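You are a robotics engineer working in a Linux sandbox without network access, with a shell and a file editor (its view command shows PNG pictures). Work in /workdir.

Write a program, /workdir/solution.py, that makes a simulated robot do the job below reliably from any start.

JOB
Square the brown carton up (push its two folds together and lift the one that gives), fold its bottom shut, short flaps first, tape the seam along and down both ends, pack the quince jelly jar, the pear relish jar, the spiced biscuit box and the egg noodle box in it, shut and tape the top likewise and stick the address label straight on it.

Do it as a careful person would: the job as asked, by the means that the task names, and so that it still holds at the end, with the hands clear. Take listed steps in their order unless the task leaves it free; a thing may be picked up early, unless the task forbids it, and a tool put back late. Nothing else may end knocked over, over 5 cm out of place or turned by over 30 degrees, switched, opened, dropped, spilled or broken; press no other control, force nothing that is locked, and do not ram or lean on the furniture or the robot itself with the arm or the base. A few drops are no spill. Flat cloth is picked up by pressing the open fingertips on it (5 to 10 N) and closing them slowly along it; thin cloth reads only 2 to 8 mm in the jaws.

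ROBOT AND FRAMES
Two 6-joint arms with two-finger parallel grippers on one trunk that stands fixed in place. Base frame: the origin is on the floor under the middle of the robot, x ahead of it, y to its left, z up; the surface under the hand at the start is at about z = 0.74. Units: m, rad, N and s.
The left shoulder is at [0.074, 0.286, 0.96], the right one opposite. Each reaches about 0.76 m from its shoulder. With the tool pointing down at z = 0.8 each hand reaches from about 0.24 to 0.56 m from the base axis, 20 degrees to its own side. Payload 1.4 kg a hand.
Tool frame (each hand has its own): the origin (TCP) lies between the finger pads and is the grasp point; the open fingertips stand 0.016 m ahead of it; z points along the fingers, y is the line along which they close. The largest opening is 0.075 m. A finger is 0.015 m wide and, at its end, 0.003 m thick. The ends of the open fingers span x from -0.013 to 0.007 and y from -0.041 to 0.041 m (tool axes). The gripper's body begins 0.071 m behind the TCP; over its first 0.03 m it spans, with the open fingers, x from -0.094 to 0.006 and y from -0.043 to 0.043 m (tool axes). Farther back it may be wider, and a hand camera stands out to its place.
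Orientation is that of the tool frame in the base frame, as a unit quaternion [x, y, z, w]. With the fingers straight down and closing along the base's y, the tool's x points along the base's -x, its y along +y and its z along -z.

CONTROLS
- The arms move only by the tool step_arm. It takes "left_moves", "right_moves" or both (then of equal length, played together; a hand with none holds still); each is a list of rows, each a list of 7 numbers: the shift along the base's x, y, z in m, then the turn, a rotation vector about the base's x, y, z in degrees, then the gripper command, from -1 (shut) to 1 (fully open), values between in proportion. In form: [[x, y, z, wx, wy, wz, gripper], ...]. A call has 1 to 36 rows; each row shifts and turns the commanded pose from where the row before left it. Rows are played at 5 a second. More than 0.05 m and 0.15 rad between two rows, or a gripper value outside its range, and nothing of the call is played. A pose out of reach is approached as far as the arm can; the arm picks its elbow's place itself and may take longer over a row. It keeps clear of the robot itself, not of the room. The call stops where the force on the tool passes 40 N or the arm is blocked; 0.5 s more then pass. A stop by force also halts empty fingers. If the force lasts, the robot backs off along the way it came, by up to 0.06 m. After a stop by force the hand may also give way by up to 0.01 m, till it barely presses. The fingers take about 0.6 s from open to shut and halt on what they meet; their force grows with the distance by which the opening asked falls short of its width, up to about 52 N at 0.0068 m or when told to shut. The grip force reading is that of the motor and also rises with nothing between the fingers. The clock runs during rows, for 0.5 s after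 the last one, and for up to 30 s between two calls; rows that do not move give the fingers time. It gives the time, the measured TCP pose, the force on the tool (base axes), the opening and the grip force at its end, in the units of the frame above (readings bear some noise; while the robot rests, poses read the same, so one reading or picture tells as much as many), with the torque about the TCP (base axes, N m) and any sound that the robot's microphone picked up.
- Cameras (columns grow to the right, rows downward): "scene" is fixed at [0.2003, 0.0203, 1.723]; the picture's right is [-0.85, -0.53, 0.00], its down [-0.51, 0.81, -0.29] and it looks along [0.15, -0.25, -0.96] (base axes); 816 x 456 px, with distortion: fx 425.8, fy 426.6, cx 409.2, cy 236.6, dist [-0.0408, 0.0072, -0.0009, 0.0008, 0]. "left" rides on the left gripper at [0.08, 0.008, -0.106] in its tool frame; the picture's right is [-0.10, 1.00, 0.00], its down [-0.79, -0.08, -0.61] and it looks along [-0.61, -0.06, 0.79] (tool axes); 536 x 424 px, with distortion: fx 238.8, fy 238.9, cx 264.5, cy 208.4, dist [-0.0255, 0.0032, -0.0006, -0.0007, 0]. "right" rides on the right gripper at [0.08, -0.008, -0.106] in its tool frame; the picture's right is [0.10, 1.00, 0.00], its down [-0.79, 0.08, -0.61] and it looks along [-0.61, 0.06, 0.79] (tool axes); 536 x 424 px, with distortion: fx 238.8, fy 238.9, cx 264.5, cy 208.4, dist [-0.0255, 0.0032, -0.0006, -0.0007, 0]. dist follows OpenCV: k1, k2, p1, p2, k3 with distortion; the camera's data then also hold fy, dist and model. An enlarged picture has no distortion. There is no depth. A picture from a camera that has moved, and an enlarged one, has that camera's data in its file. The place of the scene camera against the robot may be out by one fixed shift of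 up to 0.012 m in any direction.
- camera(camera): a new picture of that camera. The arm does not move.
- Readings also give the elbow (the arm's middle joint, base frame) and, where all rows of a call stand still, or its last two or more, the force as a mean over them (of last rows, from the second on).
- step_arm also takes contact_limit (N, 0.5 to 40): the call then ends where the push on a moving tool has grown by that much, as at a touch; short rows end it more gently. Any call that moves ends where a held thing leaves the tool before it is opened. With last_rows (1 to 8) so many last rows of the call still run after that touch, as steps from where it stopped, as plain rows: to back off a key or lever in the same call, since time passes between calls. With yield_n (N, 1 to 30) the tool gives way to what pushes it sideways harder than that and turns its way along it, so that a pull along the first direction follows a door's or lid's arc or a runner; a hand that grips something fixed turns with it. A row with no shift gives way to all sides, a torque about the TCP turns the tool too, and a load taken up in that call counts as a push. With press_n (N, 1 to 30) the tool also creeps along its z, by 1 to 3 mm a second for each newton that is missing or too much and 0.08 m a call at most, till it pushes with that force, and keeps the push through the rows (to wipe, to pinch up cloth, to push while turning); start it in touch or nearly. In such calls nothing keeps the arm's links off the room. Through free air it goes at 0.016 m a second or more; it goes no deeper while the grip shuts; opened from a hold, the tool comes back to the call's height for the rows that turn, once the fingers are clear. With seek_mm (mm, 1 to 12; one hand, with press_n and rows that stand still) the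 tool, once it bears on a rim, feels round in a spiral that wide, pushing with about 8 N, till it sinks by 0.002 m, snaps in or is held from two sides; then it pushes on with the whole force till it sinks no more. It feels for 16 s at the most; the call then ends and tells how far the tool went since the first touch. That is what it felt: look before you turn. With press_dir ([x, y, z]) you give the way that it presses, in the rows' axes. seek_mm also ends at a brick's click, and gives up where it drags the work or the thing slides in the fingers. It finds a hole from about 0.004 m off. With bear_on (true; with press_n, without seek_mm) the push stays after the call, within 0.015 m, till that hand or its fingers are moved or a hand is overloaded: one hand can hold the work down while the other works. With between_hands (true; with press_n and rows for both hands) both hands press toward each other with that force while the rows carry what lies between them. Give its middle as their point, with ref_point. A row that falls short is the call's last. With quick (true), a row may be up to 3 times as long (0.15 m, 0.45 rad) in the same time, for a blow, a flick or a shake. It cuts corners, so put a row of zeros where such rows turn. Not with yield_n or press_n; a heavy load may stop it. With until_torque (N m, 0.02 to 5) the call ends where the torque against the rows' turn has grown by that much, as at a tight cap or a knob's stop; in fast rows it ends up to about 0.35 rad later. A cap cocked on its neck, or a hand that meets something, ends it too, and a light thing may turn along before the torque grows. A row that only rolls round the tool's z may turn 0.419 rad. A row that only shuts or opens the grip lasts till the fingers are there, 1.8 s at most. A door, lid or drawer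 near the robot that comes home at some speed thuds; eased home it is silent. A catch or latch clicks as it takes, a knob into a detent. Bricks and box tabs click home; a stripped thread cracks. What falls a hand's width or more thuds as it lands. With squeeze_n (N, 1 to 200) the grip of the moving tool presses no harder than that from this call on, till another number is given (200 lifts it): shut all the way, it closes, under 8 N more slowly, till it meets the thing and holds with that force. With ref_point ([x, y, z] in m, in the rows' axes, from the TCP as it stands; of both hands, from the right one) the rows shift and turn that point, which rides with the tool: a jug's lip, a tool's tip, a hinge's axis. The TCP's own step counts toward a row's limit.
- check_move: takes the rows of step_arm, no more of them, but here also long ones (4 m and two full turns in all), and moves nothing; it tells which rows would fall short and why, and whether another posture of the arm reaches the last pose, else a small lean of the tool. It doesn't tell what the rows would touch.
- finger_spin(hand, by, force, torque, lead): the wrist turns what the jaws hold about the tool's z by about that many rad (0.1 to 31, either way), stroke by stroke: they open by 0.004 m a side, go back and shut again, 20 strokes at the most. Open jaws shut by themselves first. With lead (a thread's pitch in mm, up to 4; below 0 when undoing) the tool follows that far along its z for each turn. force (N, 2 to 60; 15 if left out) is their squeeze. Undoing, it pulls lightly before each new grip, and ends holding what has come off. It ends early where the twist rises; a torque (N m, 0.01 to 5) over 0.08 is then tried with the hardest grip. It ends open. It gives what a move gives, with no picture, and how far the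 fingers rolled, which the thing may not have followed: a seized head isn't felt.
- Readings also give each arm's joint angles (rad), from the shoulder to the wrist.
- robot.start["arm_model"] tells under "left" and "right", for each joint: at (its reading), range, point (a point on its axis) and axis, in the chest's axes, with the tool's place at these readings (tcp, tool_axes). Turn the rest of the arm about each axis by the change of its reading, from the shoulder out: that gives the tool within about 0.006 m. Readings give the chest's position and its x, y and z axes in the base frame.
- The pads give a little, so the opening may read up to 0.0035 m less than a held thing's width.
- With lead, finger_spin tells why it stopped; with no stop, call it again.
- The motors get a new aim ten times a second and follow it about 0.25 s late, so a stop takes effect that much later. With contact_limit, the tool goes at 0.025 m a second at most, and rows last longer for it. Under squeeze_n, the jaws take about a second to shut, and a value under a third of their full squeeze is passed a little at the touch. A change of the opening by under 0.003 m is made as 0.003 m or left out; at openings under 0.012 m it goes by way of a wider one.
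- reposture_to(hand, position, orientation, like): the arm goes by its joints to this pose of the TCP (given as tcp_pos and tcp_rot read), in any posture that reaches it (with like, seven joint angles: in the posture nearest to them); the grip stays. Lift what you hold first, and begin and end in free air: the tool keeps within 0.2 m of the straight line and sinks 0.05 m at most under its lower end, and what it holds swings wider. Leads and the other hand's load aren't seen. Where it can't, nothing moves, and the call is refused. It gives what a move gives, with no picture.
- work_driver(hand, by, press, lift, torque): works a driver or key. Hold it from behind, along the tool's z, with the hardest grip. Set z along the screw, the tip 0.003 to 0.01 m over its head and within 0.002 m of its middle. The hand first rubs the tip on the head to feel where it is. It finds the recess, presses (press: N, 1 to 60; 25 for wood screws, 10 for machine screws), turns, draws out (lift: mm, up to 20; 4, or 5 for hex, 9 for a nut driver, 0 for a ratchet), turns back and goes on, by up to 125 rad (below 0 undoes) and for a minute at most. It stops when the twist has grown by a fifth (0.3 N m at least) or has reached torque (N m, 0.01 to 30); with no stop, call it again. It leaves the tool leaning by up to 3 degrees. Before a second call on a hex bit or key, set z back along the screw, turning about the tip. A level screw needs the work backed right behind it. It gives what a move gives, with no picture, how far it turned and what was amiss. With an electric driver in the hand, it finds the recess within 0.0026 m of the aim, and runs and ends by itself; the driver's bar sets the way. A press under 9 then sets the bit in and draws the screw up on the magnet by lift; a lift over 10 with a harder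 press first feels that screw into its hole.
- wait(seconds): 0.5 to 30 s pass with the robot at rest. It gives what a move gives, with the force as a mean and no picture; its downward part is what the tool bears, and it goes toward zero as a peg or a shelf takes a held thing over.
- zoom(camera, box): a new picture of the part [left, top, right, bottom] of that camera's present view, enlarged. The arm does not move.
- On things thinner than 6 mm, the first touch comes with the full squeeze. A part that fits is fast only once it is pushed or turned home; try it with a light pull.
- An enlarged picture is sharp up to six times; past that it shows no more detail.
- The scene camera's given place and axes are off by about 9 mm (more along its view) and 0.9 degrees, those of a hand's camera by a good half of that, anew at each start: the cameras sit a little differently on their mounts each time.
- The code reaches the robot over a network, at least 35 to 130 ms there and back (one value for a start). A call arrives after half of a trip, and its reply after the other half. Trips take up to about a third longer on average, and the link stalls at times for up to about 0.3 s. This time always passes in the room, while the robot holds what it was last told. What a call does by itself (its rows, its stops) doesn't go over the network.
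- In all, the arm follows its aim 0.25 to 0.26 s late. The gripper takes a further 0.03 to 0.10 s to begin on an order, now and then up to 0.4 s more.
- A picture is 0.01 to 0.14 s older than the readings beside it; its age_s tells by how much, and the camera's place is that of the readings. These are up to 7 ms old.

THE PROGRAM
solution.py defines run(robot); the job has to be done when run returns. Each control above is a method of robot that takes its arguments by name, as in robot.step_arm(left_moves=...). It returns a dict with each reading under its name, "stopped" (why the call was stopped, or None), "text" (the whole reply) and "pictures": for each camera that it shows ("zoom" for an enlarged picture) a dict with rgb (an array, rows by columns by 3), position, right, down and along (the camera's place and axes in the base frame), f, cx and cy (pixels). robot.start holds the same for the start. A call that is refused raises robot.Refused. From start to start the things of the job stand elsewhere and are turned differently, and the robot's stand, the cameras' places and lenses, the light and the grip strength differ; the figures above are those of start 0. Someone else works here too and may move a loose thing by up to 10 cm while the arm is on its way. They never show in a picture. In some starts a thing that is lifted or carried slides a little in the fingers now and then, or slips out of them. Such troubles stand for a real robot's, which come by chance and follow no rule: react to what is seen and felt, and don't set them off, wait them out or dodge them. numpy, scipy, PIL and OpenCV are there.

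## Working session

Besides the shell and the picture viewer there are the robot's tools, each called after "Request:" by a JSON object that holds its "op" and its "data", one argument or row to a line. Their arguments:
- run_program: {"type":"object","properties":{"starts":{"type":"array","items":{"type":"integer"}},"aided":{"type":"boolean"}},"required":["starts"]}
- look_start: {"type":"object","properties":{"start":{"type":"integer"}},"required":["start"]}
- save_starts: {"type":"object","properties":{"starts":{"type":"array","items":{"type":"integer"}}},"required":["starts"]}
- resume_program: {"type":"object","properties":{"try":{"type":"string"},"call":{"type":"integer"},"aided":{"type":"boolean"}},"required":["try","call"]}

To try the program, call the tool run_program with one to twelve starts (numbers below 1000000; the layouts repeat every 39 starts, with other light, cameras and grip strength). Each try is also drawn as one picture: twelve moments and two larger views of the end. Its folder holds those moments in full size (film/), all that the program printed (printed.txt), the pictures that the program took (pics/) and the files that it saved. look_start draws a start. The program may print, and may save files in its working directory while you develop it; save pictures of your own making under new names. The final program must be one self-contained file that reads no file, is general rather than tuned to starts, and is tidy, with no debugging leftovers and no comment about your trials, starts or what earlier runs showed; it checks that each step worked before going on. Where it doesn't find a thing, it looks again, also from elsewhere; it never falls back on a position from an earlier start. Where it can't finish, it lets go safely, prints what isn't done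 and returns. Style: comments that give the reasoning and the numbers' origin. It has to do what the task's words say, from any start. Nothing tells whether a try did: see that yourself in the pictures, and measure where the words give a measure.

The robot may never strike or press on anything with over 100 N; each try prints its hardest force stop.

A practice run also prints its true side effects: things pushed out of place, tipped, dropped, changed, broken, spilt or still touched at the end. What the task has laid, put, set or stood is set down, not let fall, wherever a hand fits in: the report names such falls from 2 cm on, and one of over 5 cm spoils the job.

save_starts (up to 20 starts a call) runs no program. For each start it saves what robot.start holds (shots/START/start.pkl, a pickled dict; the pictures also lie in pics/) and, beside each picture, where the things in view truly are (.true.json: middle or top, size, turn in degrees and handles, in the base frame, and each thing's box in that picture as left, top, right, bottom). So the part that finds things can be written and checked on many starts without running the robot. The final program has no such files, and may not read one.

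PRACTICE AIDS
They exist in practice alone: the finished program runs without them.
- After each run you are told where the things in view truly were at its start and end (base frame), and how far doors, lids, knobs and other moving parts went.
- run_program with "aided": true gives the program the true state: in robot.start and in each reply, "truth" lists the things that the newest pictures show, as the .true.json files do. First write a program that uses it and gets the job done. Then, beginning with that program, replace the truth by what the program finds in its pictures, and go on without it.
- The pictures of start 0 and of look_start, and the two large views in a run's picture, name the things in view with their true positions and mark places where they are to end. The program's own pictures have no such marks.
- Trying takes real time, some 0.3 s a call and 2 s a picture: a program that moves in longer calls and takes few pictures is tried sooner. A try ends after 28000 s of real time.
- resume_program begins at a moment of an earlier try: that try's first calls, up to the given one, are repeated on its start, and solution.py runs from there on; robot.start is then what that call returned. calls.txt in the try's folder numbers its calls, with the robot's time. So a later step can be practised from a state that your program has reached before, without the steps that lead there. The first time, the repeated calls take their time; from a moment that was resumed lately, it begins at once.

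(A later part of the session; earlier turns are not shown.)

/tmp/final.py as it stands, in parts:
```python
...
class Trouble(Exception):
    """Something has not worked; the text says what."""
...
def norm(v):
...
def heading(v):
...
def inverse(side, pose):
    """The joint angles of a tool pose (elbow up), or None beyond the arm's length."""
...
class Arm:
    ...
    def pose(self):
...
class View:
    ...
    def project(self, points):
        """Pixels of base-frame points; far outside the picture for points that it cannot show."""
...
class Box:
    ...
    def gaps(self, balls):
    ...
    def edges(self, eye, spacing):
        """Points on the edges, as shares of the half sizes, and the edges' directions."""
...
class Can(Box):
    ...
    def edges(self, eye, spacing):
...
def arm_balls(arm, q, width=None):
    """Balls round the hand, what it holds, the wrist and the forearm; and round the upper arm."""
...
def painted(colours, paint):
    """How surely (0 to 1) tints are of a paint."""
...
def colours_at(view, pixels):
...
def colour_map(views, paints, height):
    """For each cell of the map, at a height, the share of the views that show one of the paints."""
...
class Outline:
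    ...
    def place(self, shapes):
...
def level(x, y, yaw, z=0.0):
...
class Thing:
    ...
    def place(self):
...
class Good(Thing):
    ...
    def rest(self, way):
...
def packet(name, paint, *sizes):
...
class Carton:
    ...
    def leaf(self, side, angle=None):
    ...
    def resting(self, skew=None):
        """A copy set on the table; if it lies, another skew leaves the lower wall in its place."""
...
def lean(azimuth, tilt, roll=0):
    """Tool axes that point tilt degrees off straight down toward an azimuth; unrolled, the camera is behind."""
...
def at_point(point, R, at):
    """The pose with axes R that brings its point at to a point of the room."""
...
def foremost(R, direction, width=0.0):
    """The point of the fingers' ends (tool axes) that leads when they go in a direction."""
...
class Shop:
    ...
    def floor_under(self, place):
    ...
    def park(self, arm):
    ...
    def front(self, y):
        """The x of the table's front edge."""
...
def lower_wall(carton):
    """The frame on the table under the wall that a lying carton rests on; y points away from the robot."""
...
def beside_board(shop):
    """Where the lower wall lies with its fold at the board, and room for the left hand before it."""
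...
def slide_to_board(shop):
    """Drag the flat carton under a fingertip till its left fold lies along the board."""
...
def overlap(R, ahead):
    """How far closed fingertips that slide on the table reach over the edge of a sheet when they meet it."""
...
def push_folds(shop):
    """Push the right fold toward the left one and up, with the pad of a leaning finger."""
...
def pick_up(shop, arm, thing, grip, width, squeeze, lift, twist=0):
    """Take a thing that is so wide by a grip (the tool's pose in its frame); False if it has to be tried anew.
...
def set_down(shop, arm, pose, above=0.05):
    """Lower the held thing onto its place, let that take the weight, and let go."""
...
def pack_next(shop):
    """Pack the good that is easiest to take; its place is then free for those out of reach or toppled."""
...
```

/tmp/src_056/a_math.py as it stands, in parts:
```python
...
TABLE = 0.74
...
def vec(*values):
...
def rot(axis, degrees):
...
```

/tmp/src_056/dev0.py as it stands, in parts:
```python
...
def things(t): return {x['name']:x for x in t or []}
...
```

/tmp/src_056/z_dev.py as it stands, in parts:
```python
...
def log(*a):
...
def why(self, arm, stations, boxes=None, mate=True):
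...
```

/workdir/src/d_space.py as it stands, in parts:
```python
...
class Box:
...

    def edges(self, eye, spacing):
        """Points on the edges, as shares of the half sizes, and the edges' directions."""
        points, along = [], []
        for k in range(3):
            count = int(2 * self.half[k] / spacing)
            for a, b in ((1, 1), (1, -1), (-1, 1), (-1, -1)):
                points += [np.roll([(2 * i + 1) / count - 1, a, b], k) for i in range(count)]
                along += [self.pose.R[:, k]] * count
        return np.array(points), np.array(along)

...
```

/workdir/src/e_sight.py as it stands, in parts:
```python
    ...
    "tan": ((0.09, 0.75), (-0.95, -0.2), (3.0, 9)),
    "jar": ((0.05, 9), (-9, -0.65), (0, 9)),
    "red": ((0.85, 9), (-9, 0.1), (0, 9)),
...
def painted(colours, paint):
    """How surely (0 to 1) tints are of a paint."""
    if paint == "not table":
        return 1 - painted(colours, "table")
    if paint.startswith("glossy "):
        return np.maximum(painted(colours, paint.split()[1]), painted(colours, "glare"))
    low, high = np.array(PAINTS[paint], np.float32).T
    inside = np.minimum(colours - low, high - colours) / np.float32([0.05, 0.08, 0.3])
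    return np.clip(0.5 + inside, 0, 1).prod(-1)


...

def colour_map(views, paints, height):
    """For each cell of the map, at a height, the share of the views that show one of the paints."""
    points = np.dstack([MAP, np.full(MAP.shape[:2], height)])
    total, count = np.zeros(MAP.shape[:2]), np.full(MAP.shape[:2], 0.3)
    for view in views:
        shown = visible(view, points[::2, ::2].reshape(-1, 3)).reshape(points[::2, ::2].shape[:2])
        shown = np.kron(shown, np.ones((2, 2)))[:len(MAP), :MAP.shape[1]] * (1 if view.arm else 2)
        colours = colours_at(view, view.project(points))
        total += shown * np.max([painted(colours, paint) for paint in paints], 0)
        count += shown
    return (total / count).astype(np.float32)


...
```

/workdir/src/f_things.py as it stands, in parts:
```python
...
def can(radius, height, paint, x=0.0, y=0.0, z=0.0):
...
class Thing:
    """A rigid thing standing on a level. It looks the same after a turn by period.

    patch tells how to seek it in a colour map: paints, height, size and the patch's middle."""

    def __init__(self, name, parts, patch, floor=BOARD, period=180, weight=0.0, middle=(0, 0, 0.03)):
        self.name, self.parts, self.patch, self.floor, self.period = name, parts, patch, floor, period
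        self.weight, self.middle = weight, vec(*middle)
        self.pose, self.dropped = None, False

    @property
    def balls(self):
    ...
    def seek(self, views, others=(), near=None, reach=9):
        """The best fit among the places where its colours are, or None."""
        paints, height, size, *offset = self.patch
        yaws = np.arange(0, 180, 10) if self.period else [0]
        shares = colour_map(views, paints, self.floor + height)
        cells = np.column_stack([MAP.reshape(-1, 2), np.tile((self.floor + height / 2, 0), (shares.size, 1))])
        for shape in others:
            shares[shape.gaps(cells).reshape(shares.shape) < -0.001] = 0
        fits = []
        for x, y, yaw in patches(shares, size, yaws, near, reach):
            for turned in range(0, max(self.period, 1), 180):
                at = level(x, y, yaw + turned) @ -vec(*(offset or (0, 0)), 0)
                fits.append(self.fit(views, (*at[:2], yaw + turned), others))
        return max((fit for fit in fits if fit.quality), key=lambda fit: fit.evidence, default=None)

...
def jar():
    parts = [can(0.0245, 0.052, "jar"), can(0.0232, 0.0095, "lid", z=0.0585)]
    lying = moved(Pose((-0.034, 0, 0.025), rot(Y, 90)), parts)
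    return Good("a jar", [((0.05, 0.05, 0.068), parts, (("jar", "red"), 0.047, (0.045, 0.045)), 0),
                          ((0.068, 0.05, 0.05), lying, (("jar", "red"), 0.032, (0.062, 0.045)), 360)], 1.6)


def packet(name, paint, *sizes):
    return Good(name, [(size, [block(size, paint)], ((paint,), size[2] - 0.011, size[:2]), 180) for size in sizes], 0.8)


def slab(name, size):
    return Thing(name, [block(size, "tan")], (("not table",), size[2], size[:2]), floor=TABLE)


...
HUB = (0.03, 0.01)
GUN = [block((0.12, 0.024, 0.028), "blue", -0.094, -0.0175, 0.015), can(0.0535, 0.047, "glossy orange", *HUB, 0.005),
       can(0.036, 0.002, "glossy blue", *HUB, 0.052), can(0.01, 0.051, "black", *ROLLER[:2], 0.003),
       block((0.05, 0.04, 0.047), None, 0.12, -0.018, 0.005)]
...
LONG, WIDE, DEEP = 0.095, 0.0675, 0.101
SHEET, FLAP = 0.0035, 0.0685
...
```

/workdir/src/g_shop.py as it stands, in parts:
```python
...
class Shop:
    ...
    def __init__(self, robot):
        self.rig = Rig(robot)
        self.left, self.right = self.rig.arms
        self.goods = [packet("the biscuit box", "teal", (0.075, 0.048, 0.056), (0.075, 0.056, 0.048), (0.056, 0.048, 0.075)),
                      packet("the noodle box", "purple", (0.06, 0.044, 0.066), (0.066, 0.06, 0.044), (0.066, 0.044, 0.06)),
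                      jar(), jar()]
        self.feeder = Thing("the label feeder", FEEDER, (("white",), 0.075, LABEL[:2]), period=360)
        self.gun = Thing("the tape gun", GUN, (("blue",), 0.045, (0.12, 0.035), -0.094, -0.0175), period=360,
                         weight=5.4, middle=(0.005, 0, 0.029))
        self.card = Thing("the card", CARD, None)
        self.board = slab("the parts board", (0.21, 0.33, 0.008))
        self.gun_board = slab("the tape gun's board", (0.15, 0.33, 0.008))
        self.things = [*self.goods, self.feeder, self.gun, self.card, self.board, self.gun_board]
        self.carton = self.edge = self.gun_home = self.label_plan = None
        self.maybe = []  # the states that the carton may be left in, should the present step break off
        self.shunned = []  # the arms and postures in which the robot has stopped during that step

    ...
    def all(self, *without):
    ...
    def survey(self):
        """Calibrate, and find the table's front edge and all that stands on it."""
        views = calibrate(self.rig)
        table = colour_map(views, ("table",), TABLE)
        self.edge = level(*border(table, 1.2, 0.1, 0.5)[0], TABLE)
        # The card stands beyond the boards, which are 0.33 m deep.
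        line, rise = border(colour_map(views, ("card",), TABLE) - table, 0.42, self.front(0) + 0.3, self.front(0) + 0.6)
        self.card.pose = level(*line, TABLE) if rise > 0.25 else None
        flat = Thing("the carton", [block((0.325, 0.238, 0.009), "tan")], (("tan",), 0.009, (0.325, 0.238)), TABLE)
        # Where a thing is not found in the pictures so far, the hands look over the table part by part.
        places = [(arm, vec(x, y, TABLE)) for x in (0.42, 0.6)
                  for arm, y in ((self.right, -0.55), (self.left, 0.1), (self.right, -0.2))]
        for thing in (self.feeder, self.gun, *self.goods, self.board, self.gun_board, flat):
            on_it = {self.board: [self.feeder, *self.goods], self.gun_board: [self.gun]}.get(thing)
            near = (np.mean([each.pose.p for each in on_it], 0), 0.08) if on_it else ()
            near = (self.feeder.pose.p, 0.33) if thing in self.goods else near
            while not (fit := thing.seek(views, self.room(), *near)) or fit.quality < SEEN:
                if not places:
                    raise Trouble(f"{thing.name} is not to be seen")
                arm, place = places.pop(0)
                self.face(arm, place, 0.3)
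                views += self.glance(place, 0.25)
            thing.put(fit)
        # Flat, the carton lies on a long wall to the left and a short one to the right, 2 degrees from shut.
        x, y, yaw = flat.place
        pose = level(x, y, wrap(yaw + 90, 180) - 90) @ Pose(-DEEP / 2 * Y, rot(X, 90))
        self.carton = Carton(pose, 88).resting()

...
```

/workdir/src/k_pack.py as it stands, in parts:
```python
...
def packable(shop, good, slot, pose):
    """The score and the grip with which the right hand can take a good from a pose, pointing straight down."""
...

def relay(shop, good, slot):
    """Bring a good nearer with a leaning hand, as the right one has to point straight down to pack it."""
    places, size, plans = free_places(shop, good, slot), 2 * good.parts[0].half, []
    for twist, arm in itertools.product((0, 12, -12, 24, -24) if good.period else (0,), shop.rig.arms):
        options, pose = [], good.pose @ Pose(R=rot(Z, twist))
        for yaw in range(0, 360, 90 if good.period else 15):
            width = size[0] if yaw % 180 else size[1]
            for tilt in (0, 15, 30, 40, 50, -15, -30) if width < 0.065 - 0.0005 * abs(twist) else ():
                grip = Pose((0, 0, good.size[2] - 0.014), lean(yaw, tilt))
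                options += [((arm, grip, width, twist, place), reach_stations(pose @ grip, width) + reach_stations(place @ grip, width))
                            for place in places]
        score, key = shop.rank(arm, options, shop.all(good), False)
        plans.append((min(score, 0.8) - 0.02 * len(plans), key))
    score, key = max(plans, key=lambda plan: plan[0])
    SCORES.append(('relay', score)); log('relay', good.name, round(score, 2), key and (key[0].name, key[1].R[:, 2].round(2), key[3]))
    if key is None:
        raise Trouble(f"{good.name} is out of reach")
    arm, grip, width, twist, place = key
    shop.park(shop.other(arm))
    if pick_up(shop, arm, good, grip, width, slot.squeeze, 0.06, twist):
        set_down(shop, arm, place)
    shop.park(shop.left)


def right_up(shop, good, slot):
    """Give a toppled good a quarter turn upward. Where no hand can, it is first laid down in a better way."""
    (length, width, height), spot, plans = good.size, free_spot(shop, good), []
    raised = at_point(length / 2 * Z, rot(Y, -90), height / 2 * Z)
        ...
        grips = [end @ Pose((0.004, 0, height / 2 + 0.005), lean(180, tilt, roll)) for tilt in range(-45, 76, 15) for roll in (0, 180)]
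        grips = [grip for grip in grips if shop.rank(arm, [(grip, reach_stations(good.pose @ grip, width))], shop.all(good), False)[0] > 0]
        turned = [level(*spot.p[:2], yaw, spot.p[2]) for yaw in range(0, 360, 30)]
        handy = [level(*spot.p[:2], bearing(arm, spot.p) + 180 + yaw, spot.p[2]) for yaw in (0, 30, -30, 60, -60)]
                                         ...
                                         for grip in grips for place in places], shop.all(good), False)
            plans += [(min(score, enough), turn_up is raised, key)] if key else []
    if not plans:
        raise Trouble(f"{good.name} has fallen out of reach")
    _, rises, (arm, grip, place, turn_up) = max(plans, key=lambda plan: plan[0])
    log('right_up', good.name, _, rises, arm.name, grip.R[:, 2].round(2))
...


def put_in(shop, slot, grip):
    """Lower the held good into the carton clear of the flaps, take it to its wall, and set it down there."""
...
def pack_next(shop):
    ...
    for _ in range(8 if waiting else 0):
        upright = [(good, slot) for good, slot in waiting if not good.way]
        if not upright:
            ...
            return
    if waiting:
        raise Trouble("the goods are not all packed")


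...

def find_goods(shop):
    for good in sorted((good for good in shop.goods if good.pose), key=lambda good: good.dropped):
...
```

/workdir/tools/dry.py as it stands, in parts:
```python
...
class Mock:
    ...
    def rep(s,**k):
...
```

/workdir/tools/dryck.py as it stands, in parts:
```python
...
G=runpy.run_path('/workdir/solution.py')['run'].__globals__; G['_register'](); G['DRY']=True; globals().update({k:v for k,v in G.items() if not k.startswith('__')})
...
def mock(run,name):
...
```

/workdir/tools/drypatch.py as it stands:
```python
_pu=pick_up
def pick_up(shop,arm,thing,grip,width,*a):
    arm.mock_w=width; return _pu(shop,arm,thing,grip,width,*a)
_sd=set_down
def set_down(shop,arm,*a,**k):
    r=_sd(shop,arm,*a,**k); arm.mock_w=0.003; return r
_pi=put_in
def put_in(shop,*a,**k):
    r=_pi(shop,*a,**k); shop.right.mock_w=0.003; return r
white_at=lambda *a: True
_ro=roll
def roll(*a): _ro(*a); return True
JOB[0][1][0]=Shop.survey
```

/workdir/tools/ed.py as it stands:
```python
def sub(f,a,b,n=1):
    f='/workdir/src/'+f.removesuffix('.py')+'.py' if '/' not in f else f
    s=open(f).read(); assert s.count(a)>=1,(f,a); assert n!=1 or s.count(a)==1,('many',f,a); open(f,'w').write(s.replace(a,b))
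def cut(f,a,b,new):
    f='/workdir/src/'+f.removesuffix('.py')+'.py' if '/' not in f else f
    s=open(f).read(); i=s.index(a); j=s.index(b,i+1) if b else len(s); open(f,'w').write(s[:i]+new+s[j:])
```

View /workdir/view/m.png

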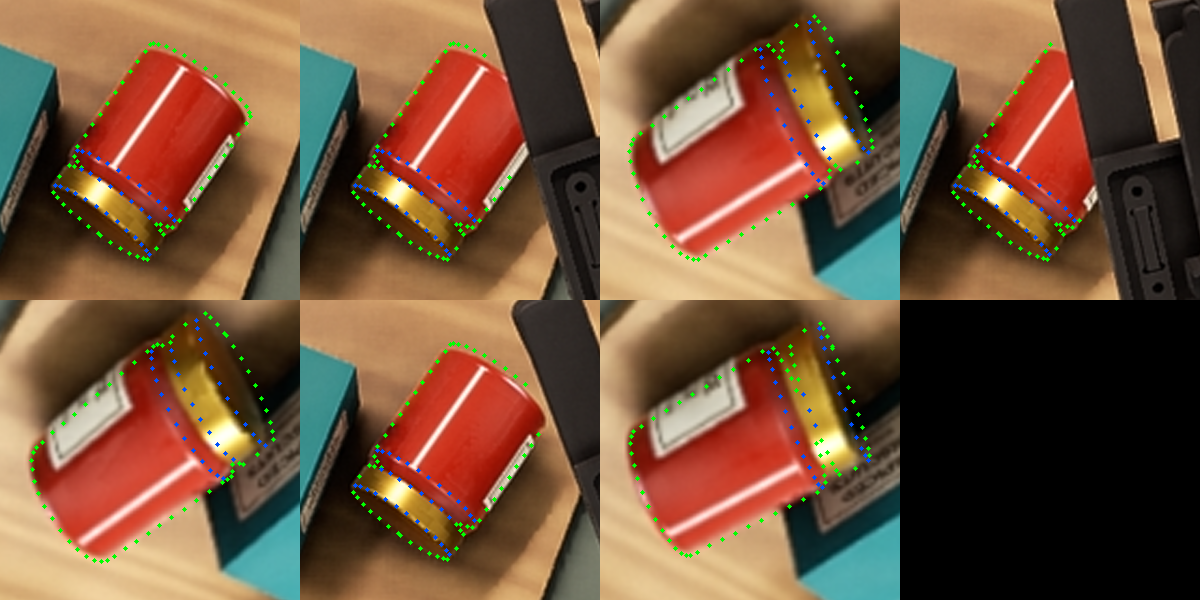

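```bash
cd /workdir; export OMP_NUM_THREADS=1; python3 - <<'EOF'
exec(open('/workdir/tools/ed.py').read())
sub('e_sight','''    if paint.startswith("glossy "):
        return np.maximum(painted(colours, paint.split()[1]), painted(colours, "glare"))
''','''    if " or " in paint:
        return np.max([painted(colours, each) for each in paint.split(" or ")], 0)
''')
sub('e_sight','"jar": ((0.05','"amber": ((0.05')
sub('e_sight','''def colour_map(views, paints, height):
    """For each cell of the map, at a height, the share of the views that show one of the paints."""''','''def colour_map(views, paint, height):
    """For each cell of the map, at a height, the share of the views that show a paint."""''')
sub('e_sight','''        colours = colours_at(view, view.project(points))
        total += shown * np.max([painted(colours, paint) for paint in paints], 0)
''','''        total += shown * painted(colours_at(view, view.project(points)), paint)
''')
sub('e_sight','''def edges(''','def edges(') if False else None
sub('f_things','"glossy orange"','"orange or glare"'); sub('f_things','"glossy blue"','"blue or glare"')
sub('f_things','can(0.0245, 0.052, "jar")','can(0.0245, 0.052, "amber or red")')
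sub('f_things','(("jar", "red"), 0.047','("amber or red", 0.047'); sub('f_things','(("jar", "red"), 0.032','("amber or red", 0.032')
sub('f_things','((paint,), size[2]','(paint, size[2]'); sub('f_things','(("not table",), size[2]','("not table", size[2]')
sub('f_things','paints, height, size, *offset','paint, height, size, *offset'); sub('f_things','colour_map(views, paints,','colour_map(views, paint,')
sub('f_things','colour map: paints, height','colour map: paint, height')
sub('g_shop','(("white",), 0.075','("white", 0.075'); sub('g_shop','(("blue",), 0.045','("blue", 0.045')
sub('g_shop','("table",), TABLE','"table", TABLE'); sub('g_shop','("card",), TABLE','"card", TABLE'); sub('g_shop','(("tan",), 0.009','("tan", 0.009')
EOF
grep -n 'colour_map\|glossy\|"jar"' src/[a-y]_*.py; ./mk.sh exp/s1.py; python3 /tmp/t94.py; cat src/l_label.py
```

```text
src/e_sight.py:67:def colour_map(views, paint, height):
src/f_things.py:61:        shares = colour_map(views, paint, self.floor + height)
src/g_shop.py:193:        table = colour_map(views, "table", TABLE)
src/g_shop.py:196:        line, rise = border(colour_map(views, "card", TABLE) - table, 0.42, self.front(0) + 0.3, self.front(0) + 0.6)
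built
the biscuit box [ 0.4683  0.0327 92.1749]
the noodle box None
a jar None
a jar [ 0.3867 -0.0678  0.    ]
7
0 0.748 (0.25, np.float64(0.1), array([ 0.41 ,  0.015, -0.179]), array([0.0007, 0.0007, 8.    ]), 0.748) 0.6
0 0.74 (0.28, np.float64(0.1), array([0.406, 0.024, 0.851]), array([0.0008, 0.0008, 8.    ]), 0.748) 0.5
1 0.748 (0.48, np.float64(0.4), array([ 0.402,  0.006, 77.542]), array([0.0005, 0.0004, 1.1694]), 0.748) 1.2
1 0.74 (0.49, np.float64(0.4), array([ 0.404,  0.004, 78.61 ]), array([0.0005, 0.0005, 1.1266]), 0.748) 1.2
biscuit 0 (0.53, np.float64(0.5), array([ 0.468,  0.033, 91.864]))
biscuit 1 (0.45, np.float64(0.4), array([ 0.472,  0.032, 91.833]))
biscuit 2 (0.35, np.float64(0.2), array([ 0.465,  0.041, 91.351]))


# ---------------------------------------------------------------- the label
# It bends only across its middle, where it droops by some 20 degrees. It comes off its backing,
# and off a finger, with a light pull, and sticks where it is pressed.

class LabelPinch:
    """A pinch on the overhang, in the frame of the label's middle as it lies. The hand is turned
    by so much from the label's length and slopes down by so much, as then does the half it holds."""

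    def __init__(self, turned, slope, sign):
        self.ahead, sideways = rot(Z, turned) @ X, abs(sin(turned))
        tip = vec(0.016 - LABEL[0] / 2 - 0.005 * sideways, -0.02 * sin(turned), 0)
        self.meeting = at_point(tip, axes(self.ahead * cos(slope) - Z * sin(slope), y=sign * Z), TIP)
        self.rise = (0.041 + 0.017 * sideways) * sin(slope) * Z  # keeps that half's lowest edge on the level
        self.shut = self.meeting + self.rise
        spin = math.radians(slope) * cross(Z, self.ahead)
        halves = (Pose(-LABEL[0] / 4 * X).turned(turn(spin), tip) + self.rise,
                  Pose(LABEL[0] / 4 * X).turned(turn(spin * X), tip) + sideways * self.rise)
        self.halves = [Box(pose, LABEL * (0.5, 1, 1), "white") for pose in halves]


def on_feeder(shop):
    return shop.feeder.pose @ Pose(FEEDER[1].pose.p)


def on_seam(carton, end):
    """The label's frame where it lies straight along the seam; end is 0 or 180 degrees."""
    return carton.pose @ Pose(SHEET / 2 * Z, rot(Z, end))


def plan_label(shop):
    """The hand, its pinch, the label's end on the seam, and the turn of the carton that they need, if any.

    If it can be, the pinch is from straight ahead and nearly level, and the carton stays as it is."""
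    fed, boxes, plans = on_feeder(shop), shop.room(shop.feeder) + shop.feeder.shapes[:1], []
    for beyond, aside, slope, arm in itertools.product((0, 45, 90, -30, 135), (0, 30, 60, 90), (12, 20, 30), shop.rig.arms):
        carton = shop.carton.but(pose=work_place(shop) @ Pose(R=rot(Z, -beyond))).resting() if beyond else shop.carton
        for turned, sign, end in itertools.product({aside, -aside}, (1, -1), (0, 180)):
            pinch, place = LabelPinch(turned, slope, sign), on_seam(carton, end)
            score, _ = shop.rank(arm, [(pinch, [(fed @ pinch.meeting, 0.024), (fed @ (pinch.meeting - 0.03 * pinch.ahead), 0.024),
                                                (fed @ pinch.shut + 0.09 * Z, 0), (place @ pinch.shut, 0, *carton.shapes),
                                                (place @ (pinch.shut - 0.04 * pinch.ahead), 0.01), (place @ pinch.shut + 0.06 * Z, 0)])], boxes, False)
            if score > 0:
                presser = shop.other(arm)
                score = min(score, shop.rank(presser, dab_options(place), mate=[shop.mate(presser, place @ pinch.shut)])[0])
                plans.append((score, (arm, pinch, end, beyond)))
        if plans and max(score for score, _ in plans) > 0.5:
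            break
    if not plans:
        raise Trouble("the label is out of reach")
    score, key = max(plans, key=lambda plan: plan[0])
    SCORES.append(('label', score)); log('label', round(score, 2), key[0].name, aside, slope, key[2:])
    return key


def white_at(shop, point, arm):
    """Whether a camera that looks down on a point, if need be the free arm's, shows white round it."""
    spots = point + 0.008 * np.array([(i, j, 0) for i in range(-4, 5) for j in range(-4, 5)])
    for views in shop.viewpoints(point, [arm]):
        for view in views:
            shown = spots[visible(view, spots)]
            if len(shown) > 15 and unit(view.pose.p - point)[2] > 0.4:
                if painted(colours_at(view, view.project(shown)[None]), "white").mean() > 0.3:
                    return True
    return False


def label_on(place, parts):
    label = Thing("the label", parts, (("white",), 0.002, LABEL[:2]), floor=place.p[2], period=360)
    label.pose = place
    return label


def dab_options(place):
    """A hand's poses for pressing the label down with both fingertips; wiping would drag the carton along."""
    options = []
    for R in (lean(heading(place.R[:, 0]) + turned, tilt, roll) for turned in (0, 90, 180, 270) for tilt in (5, 20, 35, 50) for roll in (0, 180)):
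        across = cross(R[:, 1], Z)
        reach = np.abs(across @ place.R) @ (LABEL * (0.25, 0.5, 0)) - 0.01
        dabs = [at_point(place @ (half * LABEL[0] / 4 * X) + share * reach * across, R, foremost(R, -Z))
                for half in (1, -1) for share in (0, 1, -1)]
        options.append((dabs, [(dabs[0] + 0.07 * Z, 0.04), *((pose, 0.04) for pose in dabs[:3])]))
    return options


OVER = 0.045 * Z + 0.01 * X  # drawn a little backward as it comes down, the drooping half spreads out and does not stub


def take_label(shop):
    """Pinch the label off its feeder, and hold it over the seam."""
    rig = shop.rig
    if not shop.label_plan or not shop.label_plan[0].load:
        shop.see_carton(shop.left)
        shop.find(shop.feeder, shop.left)
        arm, pinch, end, beyond = plan_label(shop)
        shop.label_plan = arm, pinch, end
        if beyond:
            turn_to_work(shop, beyond)
        shop.park(shop.other(arm))
        ready = pinch.meeting - 0.03 * pinch.ahead + 0.015 * Z
        for _ in range(4):
            shop.go(arm, on_feeder(shop) @ ready, grip=0.024)
            if shop.find(shop.feeder, arm):
                break
        fed = on_feeder(shop)
        shop.go(arm, fed @ ready)
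        rig.move(arm, fed @ (pinch.meeting - 0.028 * pinch.ahead), step=0.012)
        rig.settle(arm)
        rig.move(arm, fed @ pinch.meeting, step=0.008)
        rig.settle(arm)
        rig.move(arm, arm.target, grip=0.008, rows=4)
        rig.move(arm, fed @ pinch.shut, grip=0, rows=5, squeeze_n=25)
        shop.note("label", fed.p)
        rig.move(arm, fed @ (pinch.shut - 0.02 * pinch.ahead + 0.09 * Z), step=0.01)
        arm.carry(Thing("the label", [block((*LABEL[:2], 0.03), None, z=-0.04)], None), pinch.shut.inv())
        arm.source, arm.girth = None, arm.width
    arm, pinch, end = shop.label_plan
    place = on_seam(shop.carton, end)
    shop.go(arm, place @ (pinch.shut + OVER + 0.015 * Z))
    shop.note("over")
    arm.held = arm.held[:0]
    if not white_at(shop, place @ (0.05 * Z), shop.other(arm)) and white_at(shop, on_feeder(shop).p, shop.other(arm)):
        arm.carry(None)
        raise Trouble("the label has stayed on its feeder")


def lay_label(shop):
    """One hand lays the label along the seam, and holds on till the other presses its free half down."""
    rig, (holder, pinch, end) = shop.rig, shop.label_plan
    if not holder.load:
        return
    presser, place = shop.other(holder), on_seam(shop.carton, end)
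    shop.go(holder, place @ (pinch.shut + OVER + 0.015 * Z))
    dabs = shop.choose(presser, dab_options(place), mate=[shop.mate(presser, place @ pinch.shut)])
    shop.go(presser, dabs[0] + 0.07 * Z, grip=0.04)
    shop.see_carton()
    aim = place = on_seam(shop.carton, end)
    for _ in range(4):
        rig.move(holder, aim @ (pinch.shut + OVER), aim @ pinch.shut, step=0.01)
        rig.settle(holder, within=0.002)
        label = label_on(place, pinch.halves)
        shop.find(label)
        off = place.inv() @ label.pose
        if norm(off.p) < 0.008 and abs(heading(off.R[:, 0])) < 2:
            break
        aim = place @ label.pose.inv() @ aim
    dab = shop.choose(presser, dab_options(label.pose))[0]
    rig.move(presser, dab + 0.015 * Z, dab, step=0.012)
    rig.move(presser, dab, force=-3 * Z, rows=2)
    holder.carry(None)
    rig.play({holder: holder.line(holder.target - 0.2 * pinch.rise, rows=4), presser: [presser.goal]},
             {presser: (TIP, -9 * Z)}, {holder: 0.008})
    shop.note("tacked")
    rig.move(holder, holder.target - 0.04 * aim.R @ pinch.ahead, step=0.006)
    shop.park(holder)
    rig.move(presser, presser.target + 0.015 * Z, rows=3)
    rig.move(presser, presser.target + 0.055 * Z, step=0.015)


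def press_label(shop):
    """Dab the label down all over, and see that it lies straight."""
    rig, (holder, _, end) = shop.rig, shop.label_plan
    presser = shop.other(holder)

    def seen():
        shop.see_carton()
        label = label_on(on_seam(shop.carton, end), [block(LABEL, "white")])
        shop.find(label, presser)
        return label.pose

    dabs = shop.choose(presser, dab_options(seen()))
    shop.go(presser, dabs[1] + 0.04 * Z, grip=0.04)
    for pose in dabs[1:] + dabs[:1]:
        rig.move(presser, pose + 0.025 * Z, pose, step=0.012)
        rig.move(presser, pose, force=-9 * Z, rows=3)
        rig.move(presser, pose + 0.015 * Z, rows=3)
    rig.move(presser, presser.target + 0.065 * Z, step=0.015)
    askew = wrap(heading(seen().R[:, 0]) - heading(shop.carton.pose.R[:, 0]), 180)
    shop.note("stuck")
    if abs(askew) > 5:
        raise Trouble("the label is stuck on askew")
```

```bash
cd /workdir; export OMP_NUM_THREADS=1; sed -i 's/(("white",), 0.002/("white", 0.002/' src/l_label.py; ./mk.sh exp/s1.py; cat > /tmp/tru.py <<'EOF'
exec(open('/workdir/tools/dryck.py').read()); Mock.reposture_to=lambda s,**k: s.rep()
import time
def fresh(run):
    s=mock(run,'find_goods')
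    goods=[packet("the biscuit box", "teal", (0.075, 0.048, 0.056), (0.075, 0.056, 0.048), (0.056, 0.048, 0.075)),packet("the noodle box", "purple", (0.06, 0.044, 0.066), (0.066, 0.06, 0.044), (0.066, 0.044, 0.06)),jar(),jar()]
    for g,o in zip(goods,s.goods): g.pose,g.floor=o.pose,o.floor
    s.goods=goods; s.things[:4]=goods
    for t in s.things: t.dropped=False
    return s
def trial(a):
    run,k,way,x,y,yaw=a
    s=fresh(run); g=s.goods[k]; g.rest(way); g.floor=s.floor_under((x,y)); g.pose=level(x,y,yaw,g.floor)
    for o in s.goods:
        if o is not g and norm(o.pose.p[:2]-(x,y))<0.07: o.pose=None
    buf=io.StringIO(); t=time.time()
    try:
        with contextlib.redirect_stdout(buf):
            for _ in range(4): pack_next(s)
        r='ok' if not any(g.pose for g in s.goods) else 'left'
    except Exception as e: r='ERR '+(str(e) if type(e).__name__=='Trouble' else traceback.format_exc()[-400:])
    return a,r,round(time.time()-t),[l[:60] for l in buf.getvalue().split('\n') if l.startswith(('right_up','relay'))]
import multiprocessing as mp
cases=[('056_start94',2,1,0.402,0.005,yaw) for yaw in (78,-102,0,180)]+[('056_start94',0,1,0.36,-0.1,30),('056_start94',0,2,0.42,0.02,100),('056_start94',1,1,0.3,-0.05,60),('056_start94',1,2,0.45,-0.08,0)]
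for r in mp.get_context('fork').Pool(2).imap(trial,cases): print(r,flush=True)
EOF
timeout 550 python3 /tmp/tru.py
```

```text
built
(('056_start94', 2, 1, 0.402, 0.005, 78), 'ERR a jar has fallen out of reach', 0, [])
(('056_start94', 2, 1, 0.402, 0.005, -102), 'ok', 3, ['right_up a jar 0.08247611829624334 False left [-0.26  0.   -', 'right_up a jar 0.9 True left [-0.5   0.   -0.87]', "relay the biscuit box 0.8 ('left', array([-0.77,  0.  , -0.6"])
(('056_start94', 2, 1, 0.402, 0.005, 0), 'ERR a jar has fallen out of reach', 0, [])
(('056_start94', 2, 1, 0.402, 0.005, 180), 'ok', 2, ['right_up a jar 0.9 True right [-0.71  0.   -0.71]', "relay the biscuit box 0.8 ('left', array([-0.77,  0.  , -0.6"])
(('056_start94', 0, 1, 0.36, -0.1, 30), 'ok', 2, ['right_up the biscuit box 0.6467654472003672 True right [ 0.7', 'right_up the biscuit box 0.6573200565268943 True left [-0.87'])
(('056_start94', 0, 2, 0.42, 0.02, 100), 'ok', 1, ['right_up the biscuit box 0.9 True left [-0.87  0.   -0.5 ]'])
(('056_start94', 1, 1, 0.3, -0.05, 60), 'ok', 2, ['right_up the noodle box 0.9 True right [ 0.71 -0.   -0.71]', "relay the biscuit box 0.8 ('left', array([-0.77,  0.  , -0.6"])
(('056_start94', 1, 2, 0.45, -0.08, 0), 'ok', 2, ['right_up the noodle box 0.9 True right [ 0.71 -0.   -0.71]', "relay the biscuit box 0.8 ('left', array([-0.77,  0.  , -0.6"])
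```

```bash
cd /workdir; export OMP_NUM_THREADS=1; python3 - <<'EOF'
exec(open('/workdir/tools/ed.py').read())
sub('k_pack','''def relay(shop, good, slot):
    """Bring a good nearer with a leaning hand, as the right one has to point straight down to pack it."""''','''def relay(shop, good, slot, least):
    """Bring a good nearer with a leaning hand, as the right one has to point straight down to pack it.
    False if no way of doing so scores more than least."""''')
sub('k_pack','''    if key is None:
        raise Trouble(f"{good.name} is out of reach")
''','''    if score <= least:
        return False
''')
sub('k_pack','''        set_down(shop, arm, place)
    shop.park(shop.left)
''','''        set_down(shop, arm, place)
    shop.park(shop.left)
    return True
''')
sub('k_pack','''def right_up(shop, good, slot):
    """Give a toppled good a quarter turn upward. Where no hand can, it is first laid down in a better way."""''','''def right_up(shop, good, slot, least):
    """Give a toppled good a quarter turn upward. Where no hand can, it is first laid down in a better way.
    False if no way of doing either scores more than least."""''')
sub('k_pack','''shop.all(good), False)[0] > 0]
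        turned''','''shop.all(good), False)[0] > least]
        turned''')
sub('k_pack','''if key else []
    if not plans:
        raise Trouble(f"{good.name} has fallen out of reach")
''','''if score > least else []
    if not plans:
        return False
''')
sub('k_pack','''place.p[2]
    shop.park(shop.left)
''','''place.p[2]
    shop.park(shop.left)
    return True
''')
cut('k_pack','''        upright = [(good, slot) for good''','''    if waiting:
        raise Trouble("the goods are not all packed")''','''        waiting.sort(key=lambda each: norm(each[0].pose.p[:2] - (0.06, -0.3)))
        score, grip, good, slot = max(((*packable(shop, good, slot, good.pose), good, slot) for good, slot in waiting if not good.way),
                                      key=lambda option: option[0], default=(0, None, None, None))
        log('direct', good and good.name, round(score, 2))
        if score >= 0.4:
            if pick_up(shop, right, good, grip, slot.width, slot.squeeze, 0.06):
                return put_in(shop, slot, grip)
        # Brushing a neighbour is the last resort.
        elif not any((right_up if good.way else relay)(shop, good, slot, least) for least in (0.05, -0.55) for good, slot in waiting):
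            break
''')
EOF
sed -n '/^def pack_next/,/^def find_dropped/p' src/k_pack.py; ./mk.sh exp/s1.py;  timeout 550 python3 /tmp/tru.py
```

```text
def pack_next(shop):
    """Pack the good that is easiest to take; its place is then free for those out of reach or toppled."""
    right, waiting = shop.right, [(good, slot) for good, slot in zip(shop.goods, SLOTS) if good.pose]
    for _ in range(8 if waiting else 0):
        waiting.sort(key=lambda each: norm(each[0].pose.p[:2] - (0.06, -0.3)))
        score, grip, good, slot = max(((*packable(shop, good, slot, good.pose), good, slot) for good, slot in waiting if not good.way),
                                      key=lambda option: option[0], default=(0, None, None, None))
        log('direct', good and good.name, round(score, 2))
        if score >= 0.4:
            if pick_up(shop, right, good, grip, slot.width, slot.squeeze, 0.06):
                return put_in(shop, slot, grip)
        # Brushing a neighbour is the last resort.
        elif not any((right_up if good.way else relay)(shop, good, slot, least) for least in (0.05, -0.55) for good, slot in waiting):
            break
    if waiting:
        raise Trouble("the goods are not all packed")


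def find_dropped(shop, good):
built
(('056_start94', 2, 1, 0.402, 0.005, 78), 'ok', 2, ["relay the biscuit box 0.57 ('left', array([ 0.26,  0.  , -0.", 'right_up a jar 0.9 True left [-0.5   0.   -0.87]'])
(('056_start94', 2, 1, 0.402, 0.005, -102), 'ok', 3, ['right_up a jar 0.08247611829624334 False left [-0.26  0.   -', 'right_up a jar 0.9 True left [-0.5   0.   -0.87]', "relay the biscuit box 0.8 ('left', array([-0.77,  0.  , -0.6"])
(('056_start94', 2, 1, 0.402, 0.005, 0), 'ok', 4, ["relay the biscuit box 0.7 ('right', array([ 0.5 ,  0.  , -0.", 'right_up a jar 0.1 False left [ 0.  0. -1.]', 'right_up a jar 0.9 True left [-0.5   0.   -0.87]'])
(('056_start94', 2, 1, 0.402, 0.005, 180), 'ok', 2, ['right_up a jar 0.9 True right [-0.71  0.   -0.71]', "relay the biscuit box 0.8 ('left', array([-0.77,  0.  , -0.6"])
(('056_start94', 0, 1, 0.36, -0.1, 30), 'ok', 2, ['right_up the biscuit box 0.6467654472003672 True right [ 0.7', 'right_up the biscuit box 0.6573200565268943 True left [-0.87'])
(('056_start94', 0, 2, 0.42, 0.02, 100), 'ok', 1, ['right_up the biscuit box 0.9 True left [-0.87  0.   -0.5 ]'])
(('056_start94', 1, 1, 0.3, -0.05, 60), 'ok', 2, ['right_up the noodle box 0.9 True right [ 0.71 -0.   -0.71]', "relay the biscuit box 0.8 ('left', array([-0.77,  0.  , -0.6"])
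(('056_start94', 1, 2, 0.45, -0.08, 0), 'ok', 2, ['right_up the noodle box 0.9 True right [ 0.71 -0.   -0.71]', "relay the biscuit box 0.8 ('left', array([-0.77,  0.  , -0.6"])
```

```bash
cd /workdir; export OMP_NUM_THREADS=1; cat > /tmp/tp.py <<'EOF'
exec(open('/workdir/tools/dryck.py').read()); Mock.reposture_to=lambda s,**k: s.rep()
for run in sys.argv[1:]:
    s=mock(run,'survey'); print(run,'edge',s.front(-0.2).round(3),'card',s.card.pose and s.card.place.round(3),'board',s.board.place.round(3),'wall',beside_board(s).p.round(3),heading(beside_board(s).R[:,0]))
    try: slide_to_board(s); push_folds(s)
    except Exception as e: print(traceback.format_exc()[-300:])
EOF
ls -d runs/05[0-9]_start{6,11,45,50,84,89} 2>/dev/null; python3 /tmp/tp.py 056_start50 055_start50 055_start45 2>&1 | grep -v "NOTE\|slide_to"| cut -c1-220; grep -h "pin_lower" runs/05[3-6]*/log.txt | grep choose | awk '{print $5,$7,$8,$9,$10,$11}' | sort | uniq -c | sort -k2 -n | head -40
```

```text
runs/053_start11
runs/055_start45
runs/055_start50
runs/056_start50
056_start50 edge 0.189 card [ 0.6   -0.325  2.5  ] board [  0.379   0.004 103.555] wall [ 0.44  -0.187  0.74 ] -76.44493712910892
choose r 1.40 #4/8 az=60 tilt=28 x=[-0.9 -0.2 -0.3] 0.0s  <push_folds:1650>
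choose l -0.60 #45/374 az=-36 tilt=20 x=[ 1.  -0.1  0.3] 0.1s s0:touch7 -0.007, s1:mate -0.002, s1:touch-1 -0.002 <pin_lower_flap:1620>
055_start50 edge 0.189 card [ 0.6   -0.325  2.   ] board [  0.378   0.005 103.533] wall [ 0.44  -0.186  0.74 ] -76.46683321748954
choose r 1.40 #4/8 az=60 tilt=28 x=[-0.9 -0.2 -0.3] 0.0s  <push_folds:1650>
choose l -0.60 #45/374 az=-36 tilt=20 x=[ 1.  -0.1  0.3] 0.1s s0:touch7 -0.007, s0:touch5 0.001, s1:mate 0.002 <pin_lower_flap:1620>
055_start45 edge 0.315 card [ 0.71  -0.275 -3.   ] board [ 0.515  0.093 97.838] wall [ 0.467 -0.116  0.74 ] -82.16193435927796
choose r 1.23 #6/8 az=44 tilt=36 x=[-0.9 -0.1 -0.5] 0.0s  <push_folds:1650>
choose l 1.16 #301/374 az=8 tilt=40 x=[-0.   1.   0.1] 0.2s  <pin_lower_flap:1620>
      1 -0.11 az=-17 tilt=40 x=[-0.4 0.8 -0.5]
      1 -0.05 az=-1 tilt=30 x=[-0.2 1. -0.1]
      2 0.19 az=-31 tilt=40 x=[-0.2 0.9 -0.5]
      1 0.23 az=-36 tilt=40 x=[-0.4 0.7 -0.6]
      1 0.27 az=-18 tilt=40 x=[-0.4 0.8 -0.5]
      1 0.28 az=-53 tilt=55 x=[ 0.1 0.7
      1 0.36 az=9 tilt=25 x=[0.3 0.9 0.2]
      3 0.39 az=-17 tilt=40 x=[-0.4 0.8 -0.5]
      1 0.43 az=-29 tilt=40 x=[-0.3 0.8 -0.6]
      1 0.56 az=-32 tilt=45 x=[-0.2 0.8 -0.6]
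      1 0.57 az=-33 tilt=45 x=[-0.2 0.8 -0.6]
      2 0.57 az=-28 tilt=40 x=[-0.3 0.8 -0.6]
      1 0.58 az=-27 tilt=40 x=[-0.4 0.7 -0.6]
      1 0.58 az=-28 tilt=40 x=[-0.4 0.8 -0.6]
      1 0.59 az=-8 tilt=40 x=[-0.4 0.8 -0.4]
      1 0.62 az=-31 tilt=40 x=[ 0.1 0.9
      1 0.63 az=-43 tilt=45 x=[ 0.3 0.9
      1 0.69 az=-20 tilt=40 x=[-0.3 0.8 -0.5]
      2 0.69 az=-19 tilt=40 x=[-0.3 0.8 -0.5]
      1 1.01 az=-28 tilt=50 x=[-0.2 0.8 -0.6]
      1 1.01 az=-29 tilt=45 x=[ 0.1 0.9
      1 1.01 az=1 tilt=30 x=[0.2 1. 0.1]
      1 1.01 az=1 tilt=30 x=[0.3 0.9 0.2]
      1 1.03 az=-11 tilt=30 x=[0.4 0.9 0.1]
      1 1.03 az=-16 tilt=30 x=[0.5 0.9 0.1]
      1 1.03 az=-5 tilt=40 x=[-0.2 0.9 -0.3]
      1 1.04 az=-12 tilt=30 x=[0.4 0.9 0.1]
      1 1.04 az=-16 tilt=30 x=[0.5 0.9 0.1]
      1 1.04 az=-17 tilt=30 x=[0.5 0.9 0.1]
      1 1.04 az=-18 tilt=30 x=[0.5 0.8 0.1]
      1 1.04 az=-20 tilt=30 x=[0.5 0.8 0.1]
      1 1.04 az=-21 tilt=30 x=[0.6 0.8 0.1]
      1 1.05 az=-30 tilt=50 x=[ 0.2 0.9
      1 1.05 az=11 tilt=35 x=[0.2 1. 0.2]
      1 1.05 az=2 tilt=40 x=[-0.2 1. -0.1]
      1 1.05 az=3 tilt=35 x=[0.2 1. 0.1]
      1 1.08 az=-18 tilt=50 x=[-0.2 0.8 -0.5]
      1 1.08 az=-6 tilt=35 x=[0.3 0.9 0.1]
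      1 1.09 az=-1 tilt=35 x=[0.2 1. 0.1]
      1 1.09 az=-2 tilt=35 x=[0.2 1. 0.1]
```

```bash
cd /workdir; export OMP_NUM_THREADS=1; for r in runs/0*_start{11,50}; do echo $r; grep -h "pin_lower\|NOTE pushed" $r/log.txt 2>/dev/null | cut -c1-200 | sed 's/l: F.*C=/C=/' | head -4; done; cat > /tmp/tp.py <<'EOF'
exec(open('/workdir/tools/dryck.py').read()); Mock.reposture_to=lambda s,**k: s.rep()
s=mock('056_start50','survey'); slide_to_board(s)
def spy(shop):
    left, carton = shop.left, shop.carton
    wall = lower_wall(carton); ahead=wall.R[:,1]
    for ex in (0.02,0,-0.02):
      edge = wall @ vec(ex, -DEEP / 2 - FLAP, 0)
      swept = [shape for skew in (70, 45, 20, 0) for shape in (carton.resting(skew).leaf(side) for side in ("left", "far"))]
      out=[]
      for azimuth in range(-70, 21, 10):
        for tilt in range(15,61,5):
          for roll in range(-180,180,5):
            R=lean(heading(ahead) + azimuth, tilt, roll)
            if R[2, 0] > -0.1 and 0.002 < overlap(R, ahead) < 0.0036:
                low = foremost(R, -Z)
                contact = edge - ahead * ((R @ (foremost(R, ahead) - low)) @ ahead - overlap(R, ahead))
                a,b=at_point(contact, R, low), at_point(contact - 0.011 * ahead, rot(wall.R[:, 0], -3) @ R, low)
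                w=why(shop,left,[(a,0),(b,0)])
                if w[0]>-1:
                    q=inverse(-1,a); g=min(x.gaps(arm_balls(left,q,0)[0]).min() for x in swept)
                    out.append((round(min(w[0],1)+min(0,g)*30,2),azimuth,tilt,roll,R[:,0].round(1),round(g,3),w[1]))
      print(ex)
      for o in sorted(out,key=lambda o:-o[0])[:7]: print('  ',*o)
    raise SystemExit
G['pin_lower_flap']=spy
push_folds(s)
EOF
python3 /tmp/tp.py 2>&1 | tail -25 | cut -c1-170
```

```text
runs/040_start11
runs/042_start11
[61 109s] choose l 0.57 #244/602 az=-16 tilt=45 x=[-0.4  0.7 -0.6] 0.2s s0:touch5 0.007, s0:touch7 0.007, s1:chest 0.007 <pin_lower_flap:1463>
[62 118s]    SHORT ] left hand out of reach, approached as far as the arm can: row 32 (row 32: the arm would meet the robot's body; short by 0.022 m and 0.035 rad) right_tcp_pos: [0.4354, -0.3947, 0.7
    pin_lower_flap(shop)
  File "solution.py", line 1464, in pin_lower_flap
runs/053_start11
[54 110s]   WHY s0:touch5 -0.016, s1:chest -0.015, s0:touch7 -0.012 <pin_lower_flap:1524>
[54 110s]   WHY s0:touch5 -0.015, s0:touch7 -0.013, s0:touch3 -0.010 <pin_lower_flap:1524>
[54 110s]   WHY s0:touch7 -0.014, s0:touch5 -0.013, s0:touch3 -0.005 <pin_lower_flap:1524>
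    pin_lower_flap(shop)
runs/055_start50
[61 116s] choose l -0.11 #235/602 az=-17 tilt=40 x=[-0.4  0.8 -0.5] 0.2s s1:chest -0.001, s0:touch5 0.002, s0:touch7 0.003 <pin_lower_flap:1572>
[62 126s]    SHORT ] left hand out of reach, approached as far as the arm can: row 33 (row 33: the arm would meet the robot's body; short by 0.017 m and 0.017 rad) right_tcp_pos: [0.438, -0.394, 0.770
runs/056_start50
[64 119s] choose l 0.23 #100/602 az=-36 tilt=40 x=[-0.4  0.7 -0.6] 0.2s s0:touch7 0.003, s0:touch5 0.003, s1:mate 0.005 <pin_lower_flap:1599>
[74 151s] NOTE pushed  C=[0.425, -0.186, 0.797] yaw=-76 tilt=35 bbf=2 btf=0 bw=178 fbf=-0 ftf=0 lb
[88 164s] choose l 0.57 #163/602 az=-28 tilt=40 x=[-0.3  0.8 -0.6] 0.2s s0:touch7 0.007, s0:touch5 0.007, s1:mate 0.009 <pin_lower_flap:1599>
[97 188s] NOTE pushed  C=[0.434, -0.181, 0.797] yaw=-77 tilt=36 bbf=0 btf=-0 bw=178 fbf=-0 lbf=-0 
choose r 1.37 #1/20 az=6 tilt=5 x=[-0.8  0.6 -0.1] 0.0s  <slide_to_board:1576>
choose r 1.40 #4/8 az=60 tilt=28 x=[-0.9 -0.2 -0.3] 0.0s  <push_folds:1650>
0.02
   -0.37 -70 30 -130 [ 0.9 -0.   0.3] -0.014 s0:J6 0.01, s1:J6 0.04, s1:mate 0.008
   -0.38 -50 20 -150 [ 1.  -0.1  0.3] -0.007 s1:mate -0.002, s1:touch-1 -0.002, s0:J6 0.04
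   -0.55 -50 20 -155 [ 0.9 -0.2  0.3] -0.006 s0:J6 -0.06, s1:J6 -0.04, s1:mate 0.004
   -0.71 -60 25 -145 [ 0.9 -0.1  0.3] -0.008 s0:J6 -0.07, s1:J6 -0.05, s1:mate -0.002
   -0.85 -70 25 -135 [ 0.9 -0.1  0.3] -0.011 s0:J6 -0.08, s1:J6 -0.05, s1:chest+12 0.018
   -0.91 -60 25 -140 [ 0.9 -0.1  0.3] -0.009 s1:mate -0.008, s1:touch-1 -0.008, s0:J6 0.02
   -1.14 -50 20 -160 [ 0.9 -0.2  0.3] -0.005 s0:J6 -0.15, s1:J6 -0.13, s1:mate 0.011
0
   -0.88 -70 25 -135 [ 0.9 -0.1  0.3] -0.011 s0:J6 -0.08, s1:J6 -0.06, s1:chest+12 0.014
   -1.38 -70 30 -130 [ 0.9 -0.   0.3] -0.014 s1:mate -0.011, s1:touch-1 -0.011, s0:mate -0.003
-0.02
   -0.92 -70 25 -135 [ 0.9 -0.1  0.3] -0.011 s0:J6 -0.09, s1:J6 -0.06, s1:mate 0.002
```

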